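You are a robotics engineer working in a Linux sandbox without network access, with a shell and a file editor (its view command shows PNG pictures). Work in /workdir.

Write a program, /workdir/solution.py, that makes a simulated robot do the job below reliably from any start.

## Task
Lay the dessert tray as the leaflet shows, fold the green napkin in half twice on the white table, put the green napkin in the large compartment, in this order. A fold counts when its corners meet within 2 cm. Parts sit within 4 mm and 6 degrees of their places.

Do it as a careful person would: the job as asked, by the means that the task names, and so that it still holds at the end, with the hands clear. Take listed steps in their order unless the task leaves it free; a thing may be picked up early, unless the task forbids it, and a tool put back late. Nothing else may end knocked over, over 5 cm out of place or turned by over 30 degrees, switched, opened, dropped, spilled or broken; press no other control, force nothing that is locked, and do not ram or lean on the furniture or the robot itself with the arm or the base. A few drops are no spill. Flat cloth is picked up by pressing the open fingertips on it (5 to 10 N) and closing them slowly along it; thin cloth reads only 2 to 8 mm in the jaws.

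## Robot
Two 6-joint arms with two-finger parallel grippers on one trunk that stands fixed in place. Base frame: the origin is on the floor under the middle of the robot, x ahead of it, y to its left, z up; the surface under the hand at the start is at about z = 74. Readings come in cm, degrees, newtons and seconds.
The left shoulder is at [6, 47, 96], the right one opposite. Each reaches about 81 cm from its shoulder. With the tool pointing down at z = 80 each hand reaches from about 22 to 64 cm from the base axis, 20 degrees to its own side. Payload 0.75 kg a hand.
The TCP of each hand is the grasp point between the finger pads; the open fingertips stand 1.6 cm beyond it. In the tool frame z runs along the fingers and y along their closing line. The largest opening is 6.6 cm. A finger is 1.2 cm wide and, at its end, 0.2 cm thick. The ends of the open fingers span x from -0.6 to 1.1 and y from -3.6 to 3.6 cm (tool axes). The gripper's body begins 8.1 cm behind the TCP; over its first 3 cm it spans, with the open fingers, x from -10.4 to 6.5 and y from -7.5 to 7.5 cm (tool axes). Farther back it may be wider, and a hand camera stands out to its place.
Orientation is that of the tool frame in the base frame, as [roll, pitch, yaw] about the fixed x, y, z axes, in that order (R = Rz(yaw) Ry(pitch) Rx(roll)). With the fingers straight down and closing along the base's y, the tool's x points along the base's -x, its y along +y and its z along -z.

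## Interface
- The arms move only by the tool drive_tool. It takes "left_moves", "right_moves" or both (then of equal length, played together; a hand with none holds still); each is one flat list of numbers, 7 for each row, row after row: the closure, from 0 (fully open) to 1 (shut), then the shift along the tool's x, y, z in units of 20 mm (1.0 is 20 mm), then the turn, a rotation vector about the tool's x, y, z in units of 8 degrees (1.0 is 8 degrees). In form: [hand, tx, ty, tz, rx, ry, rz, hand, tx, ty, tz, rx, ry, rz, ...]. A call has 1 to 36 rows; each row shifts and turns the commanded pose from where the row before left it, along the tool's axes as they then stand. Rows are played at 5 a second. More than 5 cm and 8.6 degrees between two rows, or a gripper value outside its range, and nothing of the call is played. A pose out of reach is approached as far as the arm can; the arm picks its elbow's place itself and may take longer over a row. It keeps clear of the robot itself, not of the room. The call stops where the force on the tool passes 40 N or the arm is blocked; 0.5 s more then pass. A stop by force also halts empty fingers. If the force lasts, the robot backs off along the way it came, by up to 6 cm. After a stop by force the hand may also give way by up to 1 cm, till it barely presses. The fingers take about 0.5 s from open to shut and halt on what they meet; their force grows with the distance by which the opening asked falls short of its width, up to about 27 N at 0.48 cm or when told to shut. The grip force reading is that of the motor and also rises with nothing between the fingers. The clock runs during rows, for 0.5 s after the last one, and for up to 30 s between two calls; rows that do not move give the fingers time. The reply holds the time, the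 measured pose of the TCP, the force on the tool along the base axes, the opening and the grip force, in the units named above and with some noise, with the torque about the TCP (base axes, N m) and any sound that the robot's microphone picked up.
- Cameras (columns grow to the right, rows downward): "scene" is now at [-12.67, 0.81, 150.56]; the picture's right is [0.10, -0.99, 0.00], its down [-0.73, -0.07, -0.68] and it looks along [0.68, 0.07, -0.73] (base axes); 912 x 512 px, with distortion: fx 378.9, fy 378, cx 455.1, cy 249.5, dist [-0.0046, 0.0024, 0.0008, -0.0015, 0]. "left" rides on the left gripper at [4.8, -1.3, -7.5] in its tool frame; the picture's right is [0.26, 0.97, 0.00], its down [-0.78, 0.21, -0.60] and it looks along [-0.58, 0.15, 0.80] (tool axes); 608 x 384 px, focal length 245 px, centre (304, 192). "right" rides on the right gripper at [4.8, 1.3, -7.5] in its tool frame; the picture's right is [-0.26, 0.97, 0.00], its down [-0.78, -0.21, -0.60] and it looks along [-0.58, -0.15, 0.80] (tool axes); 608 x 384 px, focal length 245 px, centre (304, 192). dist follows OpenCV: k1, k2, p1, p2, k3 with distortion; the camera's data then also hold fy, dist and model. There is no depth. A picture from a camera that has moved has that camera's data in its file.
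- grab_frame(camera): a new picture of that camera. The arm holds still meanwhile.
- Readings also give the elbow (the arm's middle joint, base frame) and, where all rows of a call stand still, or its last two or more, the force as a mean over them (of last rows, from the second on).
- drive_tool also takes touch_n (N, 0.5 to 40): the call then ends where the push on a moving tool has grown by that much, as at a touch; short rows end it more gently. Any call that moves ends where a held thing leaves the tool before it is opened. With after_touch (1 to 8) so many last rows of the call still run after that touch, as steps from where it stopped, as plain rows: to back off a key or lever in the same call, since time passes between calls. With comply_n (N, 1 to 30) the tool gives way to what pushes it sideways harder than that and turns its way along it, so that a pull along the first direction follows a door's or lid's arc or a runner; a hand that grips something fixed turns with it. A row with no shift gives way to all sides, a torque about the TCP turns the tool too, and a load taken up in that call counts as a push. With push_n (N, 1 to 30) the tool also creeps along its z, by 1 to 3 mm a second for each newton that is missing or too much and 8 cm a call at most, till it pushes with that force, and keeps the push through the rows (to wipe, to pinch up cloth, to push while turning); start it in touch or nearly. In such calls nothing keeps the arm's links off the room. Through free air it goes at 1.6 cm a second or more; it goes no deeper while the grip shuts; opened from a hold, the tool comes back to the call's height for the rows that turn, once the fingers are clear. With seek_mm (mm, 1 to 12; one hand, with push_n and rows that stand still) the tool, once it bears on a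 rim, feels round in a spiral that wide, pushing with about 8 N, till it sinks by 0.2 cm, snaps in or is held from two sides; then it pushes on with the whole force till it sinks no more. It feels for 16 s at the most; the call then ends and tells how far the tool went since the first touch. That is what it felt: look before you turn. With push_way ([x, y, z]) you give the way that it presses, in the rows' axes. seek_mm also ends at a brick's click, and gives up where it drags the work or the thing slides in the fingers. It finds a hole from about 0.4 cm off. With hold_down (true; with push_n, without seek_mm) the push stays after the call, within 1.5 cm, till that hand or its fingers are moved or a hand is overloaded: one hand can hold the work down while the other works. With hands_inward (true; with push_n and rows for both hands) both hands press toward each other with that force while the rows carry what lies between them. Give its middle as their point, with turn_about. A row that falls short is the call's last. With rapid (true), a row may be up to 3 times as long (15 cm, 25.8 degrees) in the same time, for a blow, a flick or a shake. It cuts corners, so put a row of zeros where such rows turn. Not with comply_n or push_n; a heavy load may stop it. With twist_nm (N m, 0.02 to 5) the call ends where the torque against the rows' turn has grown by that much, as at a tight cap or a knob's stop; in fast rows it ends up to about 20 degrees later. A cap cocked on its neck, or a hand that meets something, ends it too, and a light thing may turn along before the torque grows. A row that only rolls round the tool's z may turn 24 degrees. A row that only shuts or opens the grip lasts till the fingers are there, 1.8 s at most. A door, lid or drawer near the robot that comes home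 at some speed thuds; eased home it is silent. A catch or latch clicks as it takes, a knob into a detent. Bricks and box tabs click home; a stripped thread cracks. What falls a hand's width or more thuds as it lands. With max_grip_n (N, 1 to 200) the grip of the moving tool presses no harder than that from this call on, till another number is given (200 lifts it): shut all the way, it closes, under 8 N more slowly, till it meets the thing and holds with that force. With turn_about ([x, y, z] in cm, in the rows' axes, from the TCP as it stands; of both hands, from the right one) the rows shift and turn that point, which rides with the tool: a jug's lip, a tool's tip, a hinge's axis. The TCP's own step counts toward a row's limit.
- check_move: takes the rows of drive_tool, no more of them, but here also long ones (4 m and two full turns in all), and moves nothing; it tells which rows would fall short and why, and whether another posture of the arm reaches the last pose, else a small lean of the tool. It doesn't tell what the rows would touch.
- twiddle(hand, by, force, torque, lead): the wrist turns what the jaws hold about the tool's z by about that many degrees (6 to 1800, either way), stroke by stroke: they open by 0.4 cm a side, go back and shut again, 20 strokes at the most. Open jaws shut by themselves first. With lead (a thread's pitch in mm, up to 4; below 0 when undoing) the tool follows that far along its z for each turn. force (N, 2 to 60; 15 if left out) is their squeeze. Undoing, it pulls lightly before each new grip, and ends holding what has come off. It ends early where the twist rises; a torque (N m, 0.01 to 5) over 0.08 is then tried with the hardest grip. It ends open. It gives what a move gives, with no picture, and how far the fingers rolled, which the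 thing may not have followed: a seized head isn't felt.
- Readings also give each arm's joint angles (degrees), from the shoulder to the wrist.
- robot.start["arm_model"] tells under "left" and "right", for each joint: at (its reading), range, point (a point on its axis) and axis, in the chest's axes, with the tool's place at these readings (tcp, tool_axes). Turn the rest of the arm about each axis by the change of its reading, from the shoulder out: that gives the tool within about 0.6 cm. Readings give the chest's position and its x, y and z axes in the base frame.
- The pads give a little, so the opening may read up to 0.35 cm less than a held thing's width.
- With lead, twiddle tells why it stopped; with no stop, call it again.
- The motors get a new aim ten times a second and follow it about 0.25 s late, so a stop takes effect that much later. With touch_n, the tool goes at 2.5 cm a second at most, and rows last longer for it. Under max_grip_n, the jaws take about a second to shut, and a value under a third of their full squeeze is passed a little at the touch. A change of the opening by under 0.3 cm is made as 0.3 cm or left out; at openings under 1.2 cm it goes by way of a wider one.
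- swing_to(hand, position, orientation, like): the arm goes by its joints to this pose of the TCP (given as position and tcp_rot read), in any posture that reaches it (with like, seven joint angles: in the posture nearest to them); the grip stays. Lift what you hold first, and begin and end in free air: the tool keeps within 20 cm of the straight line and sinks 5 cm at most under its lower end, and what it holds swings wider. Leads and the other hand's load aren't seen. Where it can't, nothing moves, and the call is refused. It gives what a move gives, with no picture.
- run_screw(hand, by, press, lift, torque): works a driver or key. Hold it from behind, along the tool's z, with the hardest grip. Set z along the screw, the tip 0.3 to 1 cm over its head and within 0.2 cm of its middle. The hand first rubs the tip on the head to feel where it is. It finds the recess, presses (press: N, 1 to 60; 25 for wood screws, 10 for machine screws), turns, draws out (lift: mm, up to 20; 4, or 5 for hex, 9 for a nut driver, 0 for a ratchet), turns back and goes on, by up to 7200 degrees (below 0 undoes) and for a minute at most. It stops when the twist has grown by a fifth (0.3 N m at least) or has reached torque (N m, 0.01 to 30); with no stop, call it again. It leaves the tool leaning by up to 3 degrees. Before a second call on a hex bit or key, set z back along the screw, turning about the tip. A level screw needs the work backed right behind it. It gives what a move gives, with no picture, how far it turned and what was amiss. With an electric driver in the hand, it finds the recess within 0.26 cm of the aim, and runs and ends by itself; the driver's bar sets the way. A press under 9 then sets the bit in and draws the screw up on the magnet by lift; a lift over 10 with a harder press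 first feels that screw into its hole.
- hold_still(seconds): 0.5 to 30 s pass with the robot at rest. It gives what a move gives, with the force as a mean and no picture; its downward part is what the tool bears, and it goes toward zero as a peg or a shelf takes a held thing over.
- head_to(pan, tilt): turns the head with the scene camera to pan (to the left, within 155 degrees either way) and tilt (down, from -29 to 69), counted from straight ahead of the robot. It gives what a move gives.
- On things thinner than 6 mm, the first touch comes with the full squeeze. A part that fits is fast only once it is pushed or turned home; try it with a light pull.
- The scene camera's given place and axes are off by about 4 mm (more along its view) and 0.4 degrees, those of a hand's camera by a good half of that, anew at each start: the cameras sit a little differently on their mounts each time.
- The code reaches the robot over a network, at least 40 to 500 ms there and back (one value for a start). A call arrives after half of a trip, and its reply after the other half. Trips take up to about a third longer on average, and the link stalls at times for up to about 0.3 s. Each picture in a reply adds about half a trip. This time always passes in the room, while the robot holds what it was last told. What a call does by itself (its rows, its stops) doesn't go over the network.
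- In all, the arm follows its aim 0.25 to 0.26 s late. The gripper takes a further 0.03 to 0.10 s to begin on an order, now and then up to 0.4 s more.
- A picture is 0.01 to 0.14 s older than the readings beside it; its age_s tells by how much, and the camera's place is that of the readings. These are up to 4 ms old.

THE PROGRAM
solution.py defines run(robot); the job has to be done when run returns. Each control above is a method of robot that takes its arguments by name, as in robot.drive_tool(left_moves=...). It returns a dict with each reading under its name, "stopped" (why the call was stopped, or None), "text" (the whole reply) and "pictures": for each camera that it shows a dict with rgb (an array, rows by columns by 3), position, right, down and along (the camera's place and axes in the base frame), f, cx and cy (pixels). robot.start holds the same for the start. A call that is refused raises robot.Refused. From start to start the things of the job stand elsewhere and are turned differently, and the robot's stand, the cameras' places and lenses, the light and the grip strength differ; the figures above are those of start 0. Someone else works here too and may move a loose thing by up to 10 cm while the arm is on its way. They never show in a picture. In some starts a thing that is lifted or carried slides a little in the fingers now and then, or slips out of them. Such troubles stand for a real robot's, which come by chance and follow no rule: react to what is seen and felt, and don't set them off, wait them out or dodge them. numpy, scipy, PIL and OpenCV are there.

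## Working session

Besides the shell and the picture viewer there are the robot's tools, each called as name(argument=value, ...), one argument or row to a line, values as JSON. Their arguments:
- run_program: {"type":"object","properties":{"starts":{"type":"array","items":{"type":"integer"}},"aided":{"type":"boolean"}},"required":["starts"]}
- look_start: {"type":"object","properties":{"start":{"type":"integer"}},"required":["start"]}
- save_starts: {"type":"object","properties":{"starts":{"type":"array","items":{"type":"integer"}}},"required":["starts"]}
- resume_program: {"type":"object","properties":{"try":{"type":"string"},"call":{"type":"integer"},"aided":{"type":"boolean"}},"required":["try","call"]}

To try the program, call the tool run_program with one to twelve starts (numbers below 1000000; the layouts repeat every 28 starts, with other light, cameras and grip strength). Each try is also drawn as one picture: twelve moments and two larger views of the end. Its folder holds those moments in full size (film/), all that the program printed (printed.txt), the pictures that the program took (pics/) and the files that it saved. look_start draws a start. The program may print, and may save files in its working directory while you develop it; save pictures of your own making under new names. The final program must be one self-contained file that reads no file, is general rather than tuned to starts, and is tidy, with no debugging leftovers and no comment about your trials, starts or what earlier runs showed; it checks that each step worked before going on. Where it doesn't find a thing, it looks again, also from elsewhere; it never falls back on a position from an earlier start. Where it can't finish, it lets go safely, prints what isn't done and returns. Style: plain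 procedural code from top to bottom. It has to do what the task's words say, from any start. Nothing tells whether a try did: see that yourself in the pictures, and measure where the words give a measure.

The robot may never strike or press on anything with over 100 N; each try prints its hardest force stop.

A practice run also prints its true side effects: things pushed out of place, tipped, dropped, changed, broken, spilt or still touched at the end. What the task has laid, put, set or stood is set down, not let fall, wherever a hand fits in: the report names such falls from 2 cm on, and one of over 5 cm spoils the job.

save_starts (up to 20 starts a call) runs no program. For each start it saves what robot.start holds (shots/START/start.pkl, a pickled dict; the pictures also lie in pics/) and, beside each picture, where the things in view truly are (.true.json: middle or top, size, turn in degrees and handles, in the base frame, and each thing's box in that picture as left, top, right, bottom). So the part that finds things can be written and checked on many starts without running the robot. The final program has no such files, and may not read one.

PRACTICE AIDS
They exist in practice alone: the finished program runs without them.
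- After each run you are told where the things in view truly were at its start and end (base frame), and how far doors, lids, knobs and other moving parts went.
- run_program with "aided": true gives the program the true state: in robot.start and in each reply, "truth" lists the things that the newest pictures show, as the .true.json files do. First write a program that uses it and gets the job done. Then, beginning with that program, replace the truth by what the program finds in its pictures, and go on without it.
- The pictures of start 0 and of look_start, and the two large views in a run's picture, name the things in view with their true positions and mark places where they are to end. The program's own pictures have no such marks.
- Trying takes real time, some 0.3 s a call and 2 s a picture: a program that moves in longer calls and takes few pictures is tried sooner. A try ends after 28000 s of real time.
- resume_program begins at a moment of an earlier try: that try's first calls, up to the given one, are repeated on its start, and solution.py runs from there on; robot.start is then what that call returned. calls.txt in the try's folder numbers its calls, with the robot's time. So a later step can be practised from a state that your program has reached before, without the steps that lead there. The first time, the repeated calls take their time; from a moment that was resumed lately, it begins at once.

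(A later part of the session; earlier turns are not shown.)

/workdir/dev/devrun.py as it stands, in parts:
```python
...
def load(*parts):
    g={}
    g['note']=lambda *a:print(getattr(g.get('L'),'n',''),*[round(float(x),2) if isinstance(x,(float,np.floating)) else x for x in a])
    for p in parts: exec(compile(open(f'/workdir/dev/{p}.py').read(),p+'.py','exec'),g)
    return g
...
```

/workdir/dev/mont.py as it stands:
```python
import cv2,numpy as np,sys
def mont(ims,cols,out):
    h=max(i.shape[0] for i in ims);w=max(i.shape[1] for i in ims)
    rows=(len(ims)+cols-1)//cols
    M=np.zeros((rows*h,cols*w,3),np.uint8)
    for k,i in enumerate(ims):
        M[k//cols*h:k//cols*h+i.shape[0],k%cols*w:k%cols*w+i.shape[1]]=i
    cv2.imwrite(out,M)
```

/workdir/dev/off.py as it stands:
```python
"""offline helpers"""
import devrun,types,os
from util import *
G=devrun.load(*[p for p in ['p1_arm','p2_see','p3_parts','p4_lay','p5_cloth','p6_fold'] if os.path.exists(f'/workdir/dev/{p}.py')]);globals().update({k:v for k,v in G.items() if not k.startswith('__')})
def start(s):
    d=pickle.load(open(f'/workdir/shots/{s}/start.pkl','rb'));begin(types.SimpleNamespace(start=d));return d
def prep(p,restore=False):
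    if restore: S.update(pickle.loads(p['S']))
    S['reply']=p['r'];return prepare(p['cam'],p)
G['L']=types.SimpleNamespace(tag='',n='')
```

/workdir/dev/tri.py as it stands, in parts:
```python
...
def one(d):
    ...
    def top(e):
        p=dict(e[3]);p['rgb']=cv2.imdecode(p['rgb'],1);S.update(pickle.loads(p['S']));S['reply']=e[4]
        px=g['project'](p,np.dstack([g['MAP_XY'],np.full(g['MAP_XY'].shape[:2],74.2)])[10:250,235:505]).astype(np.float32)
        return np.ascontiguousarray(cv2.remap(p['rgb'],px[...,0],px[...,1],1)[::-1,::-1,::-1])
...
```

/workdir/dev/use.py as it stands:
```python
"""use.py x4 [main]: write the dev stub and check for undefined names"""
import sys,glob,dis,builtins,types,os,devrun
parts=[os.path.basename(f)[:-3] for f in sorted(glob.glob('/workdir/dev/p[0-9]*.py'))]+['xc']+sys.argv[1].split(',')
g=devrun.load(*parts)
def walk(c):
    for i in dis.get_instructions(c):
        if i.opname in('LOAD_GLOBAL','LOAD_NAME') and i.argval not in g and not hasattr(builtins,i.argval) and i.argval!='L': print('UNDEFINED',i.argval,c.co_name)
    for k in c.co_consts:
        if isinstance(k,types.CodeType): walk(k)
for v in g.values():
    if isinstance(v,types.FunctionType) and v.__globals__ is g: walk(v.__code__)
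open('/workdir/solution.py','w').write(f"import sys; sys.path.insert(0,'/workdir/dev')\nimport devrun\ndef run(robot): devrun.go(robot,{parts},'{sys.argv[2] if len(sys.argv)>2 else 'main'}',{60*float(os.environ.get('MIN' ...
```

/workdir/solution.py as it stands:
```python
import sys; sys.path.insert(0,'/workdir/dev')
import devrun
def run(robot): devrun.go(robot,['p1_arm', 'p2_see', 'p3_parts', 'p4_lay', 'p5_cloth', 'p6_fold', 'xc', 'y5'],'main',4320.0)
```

```bash
cd /workdir/dev; sed -i "s/px=g\['project'\](p,/px=g['project'](g['prepare']('scene',p),/; s/Pool(4)/Pool(2)/" tri.py; time timeout 250 python tri.py
```

```text
48 737
triangles 144 pinched 0

real	1m15.709s
user	2m15.312s
sys	0m9.930s
```

```bash
cd /workdir/dev; python - <<'EOF'
import pickle
log=pickle.load(open('/workdir/runs/064_start4/log.pkl','rb'))
for e in log:
    n=e[3]['n'] if e[0]=='pic' else e[4]
    if 180<=n<=195: print(n,e[0],e[2], '' if e[0]=='pic' else (e[3]['t'],e[3]['left_gripper_width'],e[3]['right_gripper_width']))
EOF
```

```text
180 pic state 
181 drive_tool take_next_corner>let_go>set_jaws>drive (440.1, 5.41, 0.21)
182 drive_tool let_go>move>follow>drive (441.8, 5.41, 0.21)
183 drive_tool travel>move>follow>drive (444.9, 5.41, 0.21)
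184 pic above 
185 drive_tool press_on>move>follow>drive (447.1, 5.41, 0.21)
186 drive_tool press_on>move>follow>drive (448.6, 5.41, 0.21)
187 drive_tool take_corners>pinch>set_jaws>drive (456.1, 0.44, 0.21)
188 drive_tool lift>move>follow>drive (457.3, 0.42, 0.21)
189 drive_tool guide>move>follow>drive (459.6, 0.42, 0.21)
190 drive_tool guide>move>follow>drive (463.3, 0.39, 0.26)
191 drive_tool guide>move>follow>drive (469.0, 0.31, 0.26)
192 drive_tool take_next_corner>hang_and_lay>set_jaws>drive (471.6, 5.38, 5.36)
193 drive_tool guide>move>follow>drive (473.1, 5.38, 5.36)
194 drive_tool park>move>follow>drive (478.6, 5.38, 5.36)
195 pic state 
```

```bash
cd /workdir/dev; cat > tri2.py <<'EOF'
import pickle,numpy as np,cv2
from mont import mont
R=pickle.load(open('/tmp/tri.pkl','rb'));cur=None
for r in R:
    if cur!=r['run']:
        cur=r['run'];log=[e for e in pickle.load(open(f'/workdir/runs/{cur}/log.pkl','rb')) if e[0]=='drive_tool']
    seq=[e for e in log if r['n']<e[4]<r['n']+(13 if r['held']==2 else 10) and e[3]['t']<float(r['la'].split()[2])+r['t']]
    k=[i for i,e in enumerate(seq) if e[2].startswith('lift>')]
    r['w']=[(e[3]['left_gripper_width'],e[3]['right_gripper_width']) for e in seq[k[0]:]] if k else []
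    r['tips']=(seq[k[0]][3]['left_position'],seq[k[0]][3]['right_position']) if k else None
pickle.dump(R,open('/tmp/tri.pkl','wb'))
T=sorted([r for r in R if r['held']==2 and r['w']],key=lambda r:r['w'][0][0])
print(len(T),' | '.join(f"{r['w'][0][0]:.2f} a{r['a0']:.2f}>{r['a1']:.2f} f{r['f'][0]:.0f}" for r in T))
o=[]
for r in T:
    im=np.hstack([cv2.resize(r[k][20:220,50:270],(110,100),interpolation=cv2.INTER_AREA) for k in('im0','im1')])
    o.append(cv2.putText(im,f"{r['w'][0][0]:.2f}",(3,95),0,.45,(0,0,255),1))
o+=[o[0]*0]*(-len(o)%8);mont(o,8,'a.png')
EOF
time python tri2.py
```

```text
94 0.00 a0.42>0.46 f6 | 0.00 a0.39>0.44 f7 | 0.00 a0.36>0.40 f8 | 0.14 a0.36>0.64 f6 | 0.15 a0.45>0.68 f6 | 0.16 a0.37>0.72 f6 | 0.16 a0.37>0.31 f11 | 0.16 a0.49>0.36 f6 | 0.16 a0.32>0.70 f5 | 0.17 a0.34>0.73 f8 | 0.17 a0.41>0.60 f9 | 0.17 a0.40>0.72 f7 | 0.18 a0.46>0.84 f8 | 0.18 a0.38>0.80 f9 | 0.18 a0.40>0.35 f9 | 0.18 a0.37>0.30 f8 | 0.18 a0.36>0.76 f5 | 0.18 a0.37>0.39 f7 | 0.18 a0.41>0.37 f7 | 0.18 a0.42>0.80 f6 | 0.18 a0.45>0.57 f11 | 0.18 a0.46>0.82 f9 | 0.18 a0.43>0.83 f7 | 0.18 a0.42>0.51 f8 | 0.18 a0.43>0.79 f5 | 0.18 a0.43>0.32 f7 | 0.18 a0.51>0.63 f10 | 0.18 a0.39>0.30 f11 | 0.18 a0.49>0.35 f5 | 0.18 a0.35>0.27 f6 | 0.18 a0.43>0.29 f5 | 0.19 a0.38>0.83 f7 | 0.19 a0.36>0.71 f9 | 0.19 a0.43>0.79 f8 | 0.19 a0.28>0.66 f7 | 0.19 a0.37>0.79 f8 | 0.19 a0.36>0.66 f7 | 0.19 a0.39>0.30 f8 | 0.19 a0.38>0.81 f9 | 0.20 a0.36>0.82 f7 | 0.20 a0.38>0.65 f6 | 0.20 a0.44>0.74 f10 | 0.20 a0.39>0.59 f9 | 0.20 a0.46>0.65 f8 | 0.20 a0.34>0.46 f7 | 0.20 a0.41>0.74 f9 | 0.20 a0.46>0.33 f7 | 0.20 a0.35>0.68 f6 | 0.20 a0.44>0.40 f6 | 0.20 a0.50>0.72 f10 | 0.21 a0.43>0.77 f6 | 0.21 a0.45>0.55 f5 | 0.21 a0.37>0.39 f7 | 0.21 a0.44>0.84 f5 | 0.21 a0.38>0.36 f8 | 0.21 a0.49>0.69 f6 | 0.21 a0.43>0.76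 f7 | 0.21 a0.39>0.29 f6 | 0.21 a0.45>0.78 f8 | 0.22 a0.35>0.33 f7 | 0.22 a0.45>0.36 f6 | 0.22 a0.38>0.71 f7 | 0.22 a0.43>0.80 f8 | 0.22 a0.40>0.30 f10 | 0.22 a0.44>0.40 f7 | 0.22 a0.37>0.56 f7 | 0.22 a0.38>0.29 f8 | 0.22 a0.40>0.29 f7 | 0.22 a0.45>0.66 f6 | 0.22 a0.34>0.28 f8 | 0.23 a0.41>0.50 f5 | 0.23 a0.51>0.55 f10 | 0.23 a0.34>0.30 f6 | 0.24 a0.36>0.59 f7 | 0.24 a0.37>0.30 f8 | 0.24 a0.43>0.47 f7 | 0.24 a0.41>0.85 f9 | 0.26 a0.36>0.30 f6 | 0.26 a0.21>0.21 f5 | 0.28 a0.43>0.33 f6 | 0.29 a0.30>0.17 f8 | 0.31 a0.30>0.34 f7 | 0.33 a0.45>0.35 f7 | 0.35 a0.39>0.38 f9 | 0.36 a0.42>0.34 f5 | 0.42 a0.42>0.36 f5 | 0.73 a0.43>0.75 f9 | 0.83 a0.34>0.74 f6 | 0.98 a0.47>0.78 f7 | 0.99 a0.42>0.84 f5 | 1.02 a0.47>0.78 f8 | 1.04 a0.38>0.77 f6 | 1.06 a0.45>0.82 f5 | 1.06 a0.41>0.80 f6
real	0m9.967s
user	0m5.153s
sys	0m4.306s
```

View /workdir/dev/a.png

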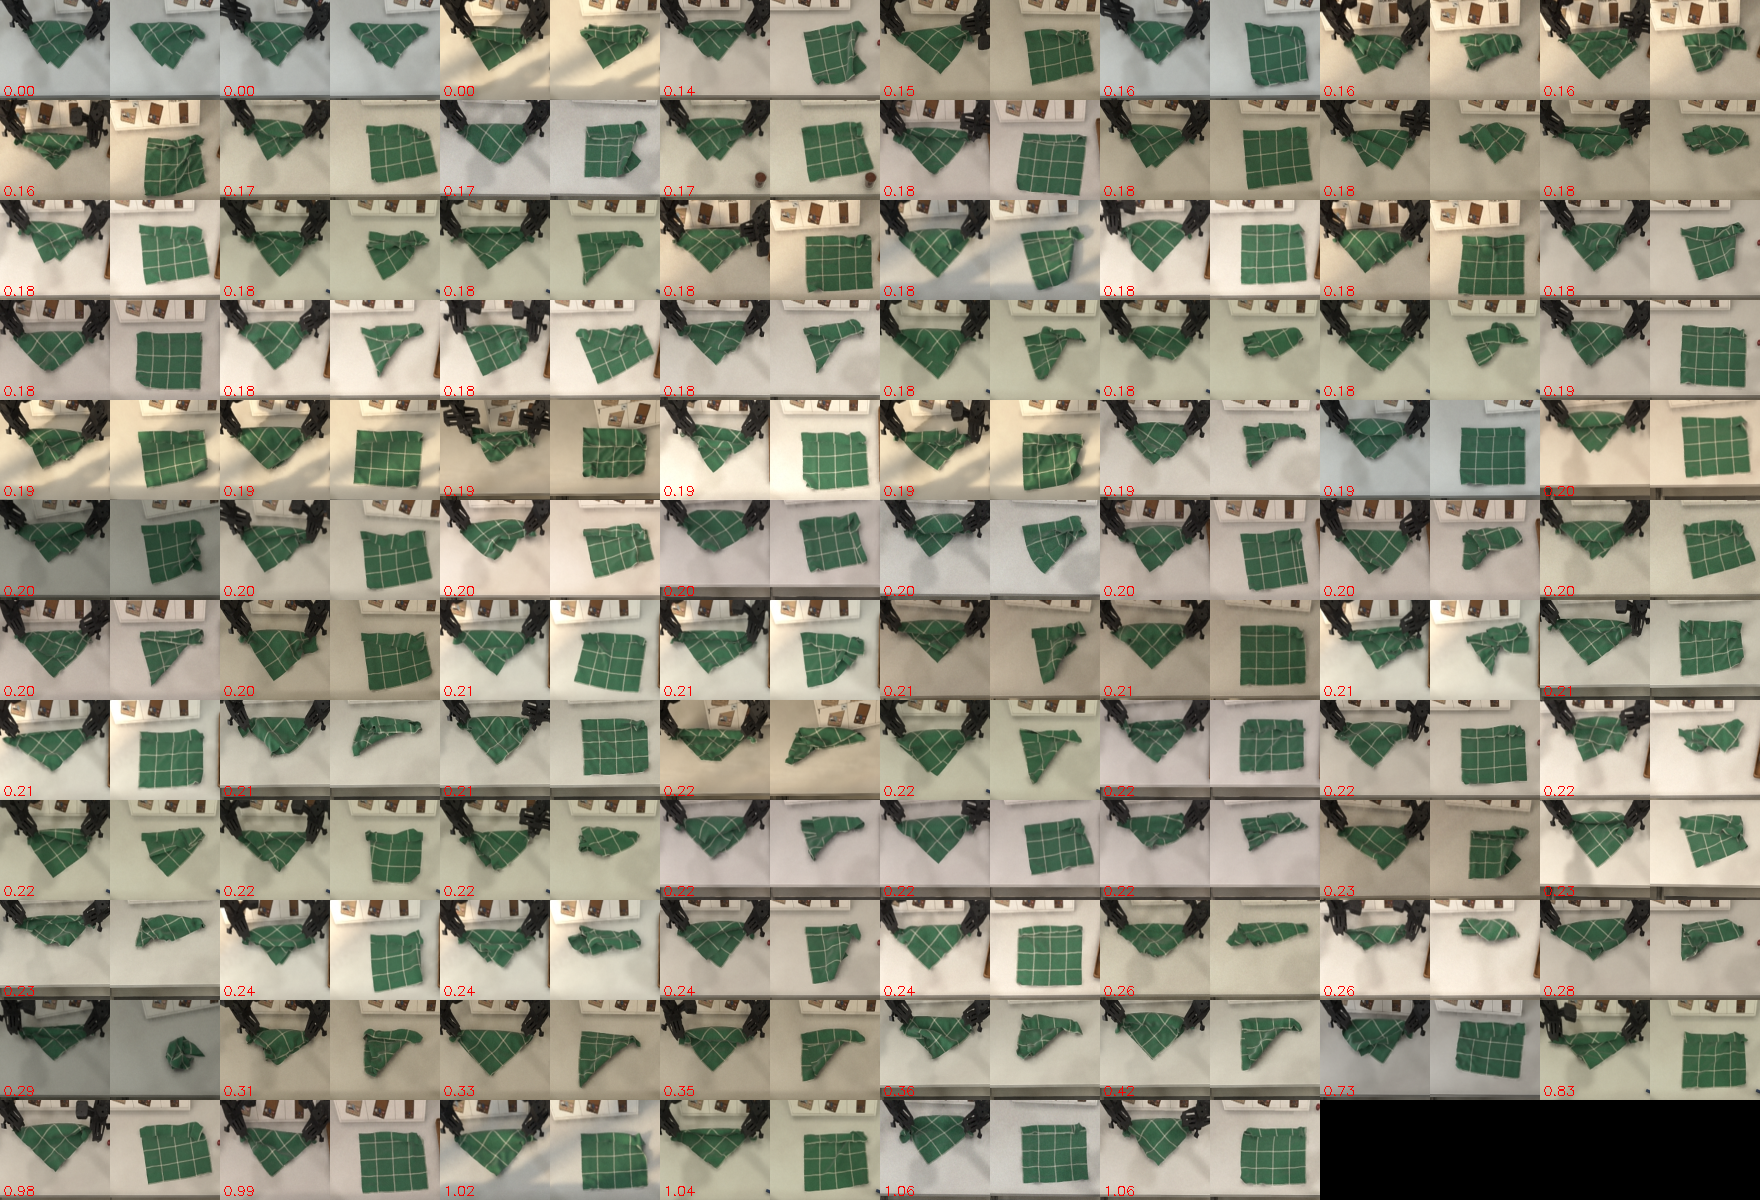

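```bash
cd /workdir/dev; (MIN=5 python use.py y6; (W=b timeout 100 python mock.py 20 062_start20 435 435 456 2>&1 | tail -12 | cut -c1-200); (W=c timeout 100 python mock.py 20 062_start20 485 2>&1 | tail -22 | cut -c1-200)); python build.py; cat build.py; wc ../solution.py
```

```text
ok ['p1_arm', 'p2_see', 'p3_parts', 'p4_lay', 'p5_cloth', 'p6_fold', 'xc', 'y6']
105 press left lean 0 f 0.0 [ 0.15 -0.11 -1.21]
105 press right lean 8 f 0.0 [ 0.45 -0.18 -0.88]
111 ## strip t 176.2 open 0.2 R [ 5.2  8.  -1. ] L [12.5 11.2  0. ] [1 0 2 3]
113 RAGGED right 1.1 0.8
114 STRIP [16.   15.25] [7.9 7.5]
114 False
118 GOAL 0.89 [-0.29 -0.35 -0.26] [[53.1, 28.2], [47.9, 20.2], [40.7, 29.3], [53.2, 40.5]]
120 SWUNG [-0.75 -1.45] short 0.6 [[53.1, 28.2], [47.9, 20.2], [40.7, 29.3], [53.2, 40.5]]
123 ## square t 195.2 open 0.2 gap 21.0 K [48.7 29.6 74.4] [[4.4, -1.4, -0.2], [-0.8, -9.4, 0.8], [-8.0, -0.2, -0.2], [4.5, 11.0, -0.2]] real 3
123 True
real 3

3 ## ready t 7.8 open 0.2 gap 21.0 K [48.7 29.6 74.4] [[4.4, -1.4, -0.2], [-0.8, -9.4, 0.8], [-8.0, -0.2, -0.2], [4.5, 11.0, -0.2]] real 0
3 YAW -90.0
3 SQUARE [43.    3.12] [16.5  16.75] 0.0 0.95
3 WAVY 0.24
real 1

unused ['run']
2314 lines, longest 148
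"""build.py [out]: the self-contained program"""
import ast,sys,glob,re,dis,builtins,types
src='\n\n'.join(open(f).read().rstrip('\n')+'\n' for f in sorted(glob.glob('/workdir/dev/p[0-9]_*.py')))
def dev(n):
    if isinstance(n,ast.Expr):
        v=n.value.elt if isinstance(n.value,ast.ListComp) else n.value
        return isinstance(v,ast.Call) and getattr(v.func,'id','') in('note','snapshot','ck')
    return isinstance(n,ast.Assign) and ast.unparse(n.targets[0])=='L.tag'
lines=src.split('\n');drop=set()
for n in ast.walk(ast.parse(src)):
    if dev(n):
        assert not lines[n.lineno-1][:n.col_offset].strip() and not lines[n.end_lineno-1][n.end_col_offset:].strip(),lines[n.lineno-1]
        drop|=set(range(n.lineno-1,n.end_lineno))
src='\n'.join(l for k,l in enumerate(lines) if k not in drop)
g={};exec(compile(src,'solution.py','exec'),g);used=set()
def walk(c):
    for i in dis.get_instructions(c):
        if i.opname in('LOAD_GLOBAL','LOAD_NAME'):
            used.add(i.argval)
            if i.argval not in g and not hasattr(builtins,i.argval): print('UNDEFINED',i.argval,c.co_name)
    for k in c.co_consts:
        if isinstance(k,types.CodeType): walk(k)
walk(compile(src,'s','exec'));print('unused',[k for k in g if k not in used and not k.startswith('__')])
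open(sys.argv[1] if len(sys.argv)>1 else '/workdir/solution.py','w').write(src);print(src.count('\n'),'lines, longest',max(map(len,src.split('\n'))))
  2314  15462 114101 ../solution.py
```

```bash
cd /workdir/dev; cat mock.py; cat y6.py; sed -n 1,30p ../solution.py; grep -n "truth\|true_\|\bL\.\|pickle\|open(" ../solution.py | head
```

```text
"""mock.py start run: dry run of the stub with kinematic arms and canned pictures"""
from off import *
import sys,os,itertools
from scipy.spatial.transform import Rotation
s=int(sys.argv[1]);P=pics(sys.argv[2]);seq=[int(a) for a in sys.argv[3:]]
class Mock:
    Refused=RuntimeError
    def __init__(m):
        m.start=pickle.load(open(f'/workdir/shots/{s}/start.pkl','rb'));m.start['truth']=list(truth(s).values());m.r={k:v for k,v in m.start.items() if k!='pictures'};m.r['stopped']=None;m.k=0
    def drive_tool(m,**k):
        for h in SIDE:
            if h+'_moves' not in k: continue
            p=np.array(m.r[h+'_position']);R=Rotation.from_euler('xyz',m.r[h+'_tcp_rot'],degrees=True).as_matrix();rows=np.reshape(k[h+'_moves'],(-1,7));worst=99
            for row in rows: p=p+R@row[1:4]*2;R=R@rot_vec(row[4:]*8);worst=min(worst,ease(h,p,R))
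            if worst<-6: print('  mock: ease',h,round(worst),p)
            m.r={**m.r,h+'_position':list(p),h+'_tcp_rot':list(Rotation.from_matrix(R).as_euler('xyz',degrees=True)),h+'_gripper_width':max(6.6*(1-row[0]),.2),'t':m.r['t']+len(rows)/5+.5}
        return m.r
    def head_to(m,**k): return m.r
    def hold_still(m,**k): return m.r
    def grab_frame(m,camera):
        c=[p for p in P if p['cam']==camera]
        if camera=='scene': p=min(c,key=lambda p:abs(p['n']-seq[min(m.k,len(seq)-1)]));m.k+=1
        else: p=min(c,key=lambda p:100*(p['tag']!='above')+abs(p['n']-seq[min(m.k-1,len(seq)-1)]-3)+0*norm(np.array(p['r'][camera+'_position'])-m.r[camera+'_position']))
        return {**m.r,'pictures':{camera:p}}
os.makedirs(f'/tmp/m_start{s}',exist_ok=True);os.chdir(f'/tmp/m_start{s}');g={};exec(open('/workdir/solution.py').read(),g);g['run'](Mock());print(open('out.txt').read())
def main(robot):
    begin(robot);log=pickle.load(open('/workdir/runs/062_start20/log.pkl','rb'));e=[e for e in log if e[0]=='pic' and e[3]['n']==435][0];S.update(pickle.loads(e[3]['S']))
    S['time up']=time.time()+(20 if os.environ['W']=='a' else 9000);S['laid inward']=False;S['tolerance']=.8
    if os.environ['W']=='a': spread_out(False)
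    if os.environ['W']=='b':
        global pinched_evenly
        note(fold_once(*ff()));shake_out();pinched_evenly=lambda *a:True
        note(fold_once(*ff()));note(fold_again());S['closure']['left']=1;shake_out()
    if os.environ['W']=='c':
        global take_stock,slide_tray
        take_stock=slide_tray=lambda *a:0;stow()
def ff():
    pic,cloth=find_napkin();return cloth,stripe(pic,cloth,square_of(cloth)[0],90,2.75)
"""Lay the dessert tray, fold the napkin in half twice and put it in the large compartment.

Lengths are in cm and angles in degrees; places are in the base frame unless said otherwise.
"""
import itertools
import time

import cv2
import numpy as np
from scipy import ndimage
from scipy.optimize import least_squares
from scipy.spatial.transform import Rotation

TABLE = 74.0                                    # height of the table top
TIP = 1.6                                       # fingertips beyond the TCP
TIPS = np.array([0.38, 0.0, TIP])               # the middle of the fingertips (tool frame)
OPENING = 6.6
SIDE = {"left": 1, "right": -1}
UP = np.array([0.0, 0.0, 1.0])
FLANGE = np.array([[0.0, 0, 1], [0, 1, 0], [-1, 0, 0]])     # tool axes in the last link
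# Usual size of an arm's errors: joint offsets, camera shift and turn, base shift and tilt, link lengths.
ARM_ERRORS = np.array([0.8, 0.3, 0.3, 3, 1.5, 3] + [0.2] * 3 + [0.25] * 3 + [0.4, 0.4, 0.2, 0.35, 0.35, 0.15, 0.15])
JOINT_RANGES = np.array([[-170, -100, 13, -135, 7, -171], [170, 69.5, 175, 135, 124, 171]])
NO_ERROR = np.zeros(19)

S = {}                                          # all that is known about the robot and the room


class Unfinished(Exception):
    """A step of the job that could not be done."""
```

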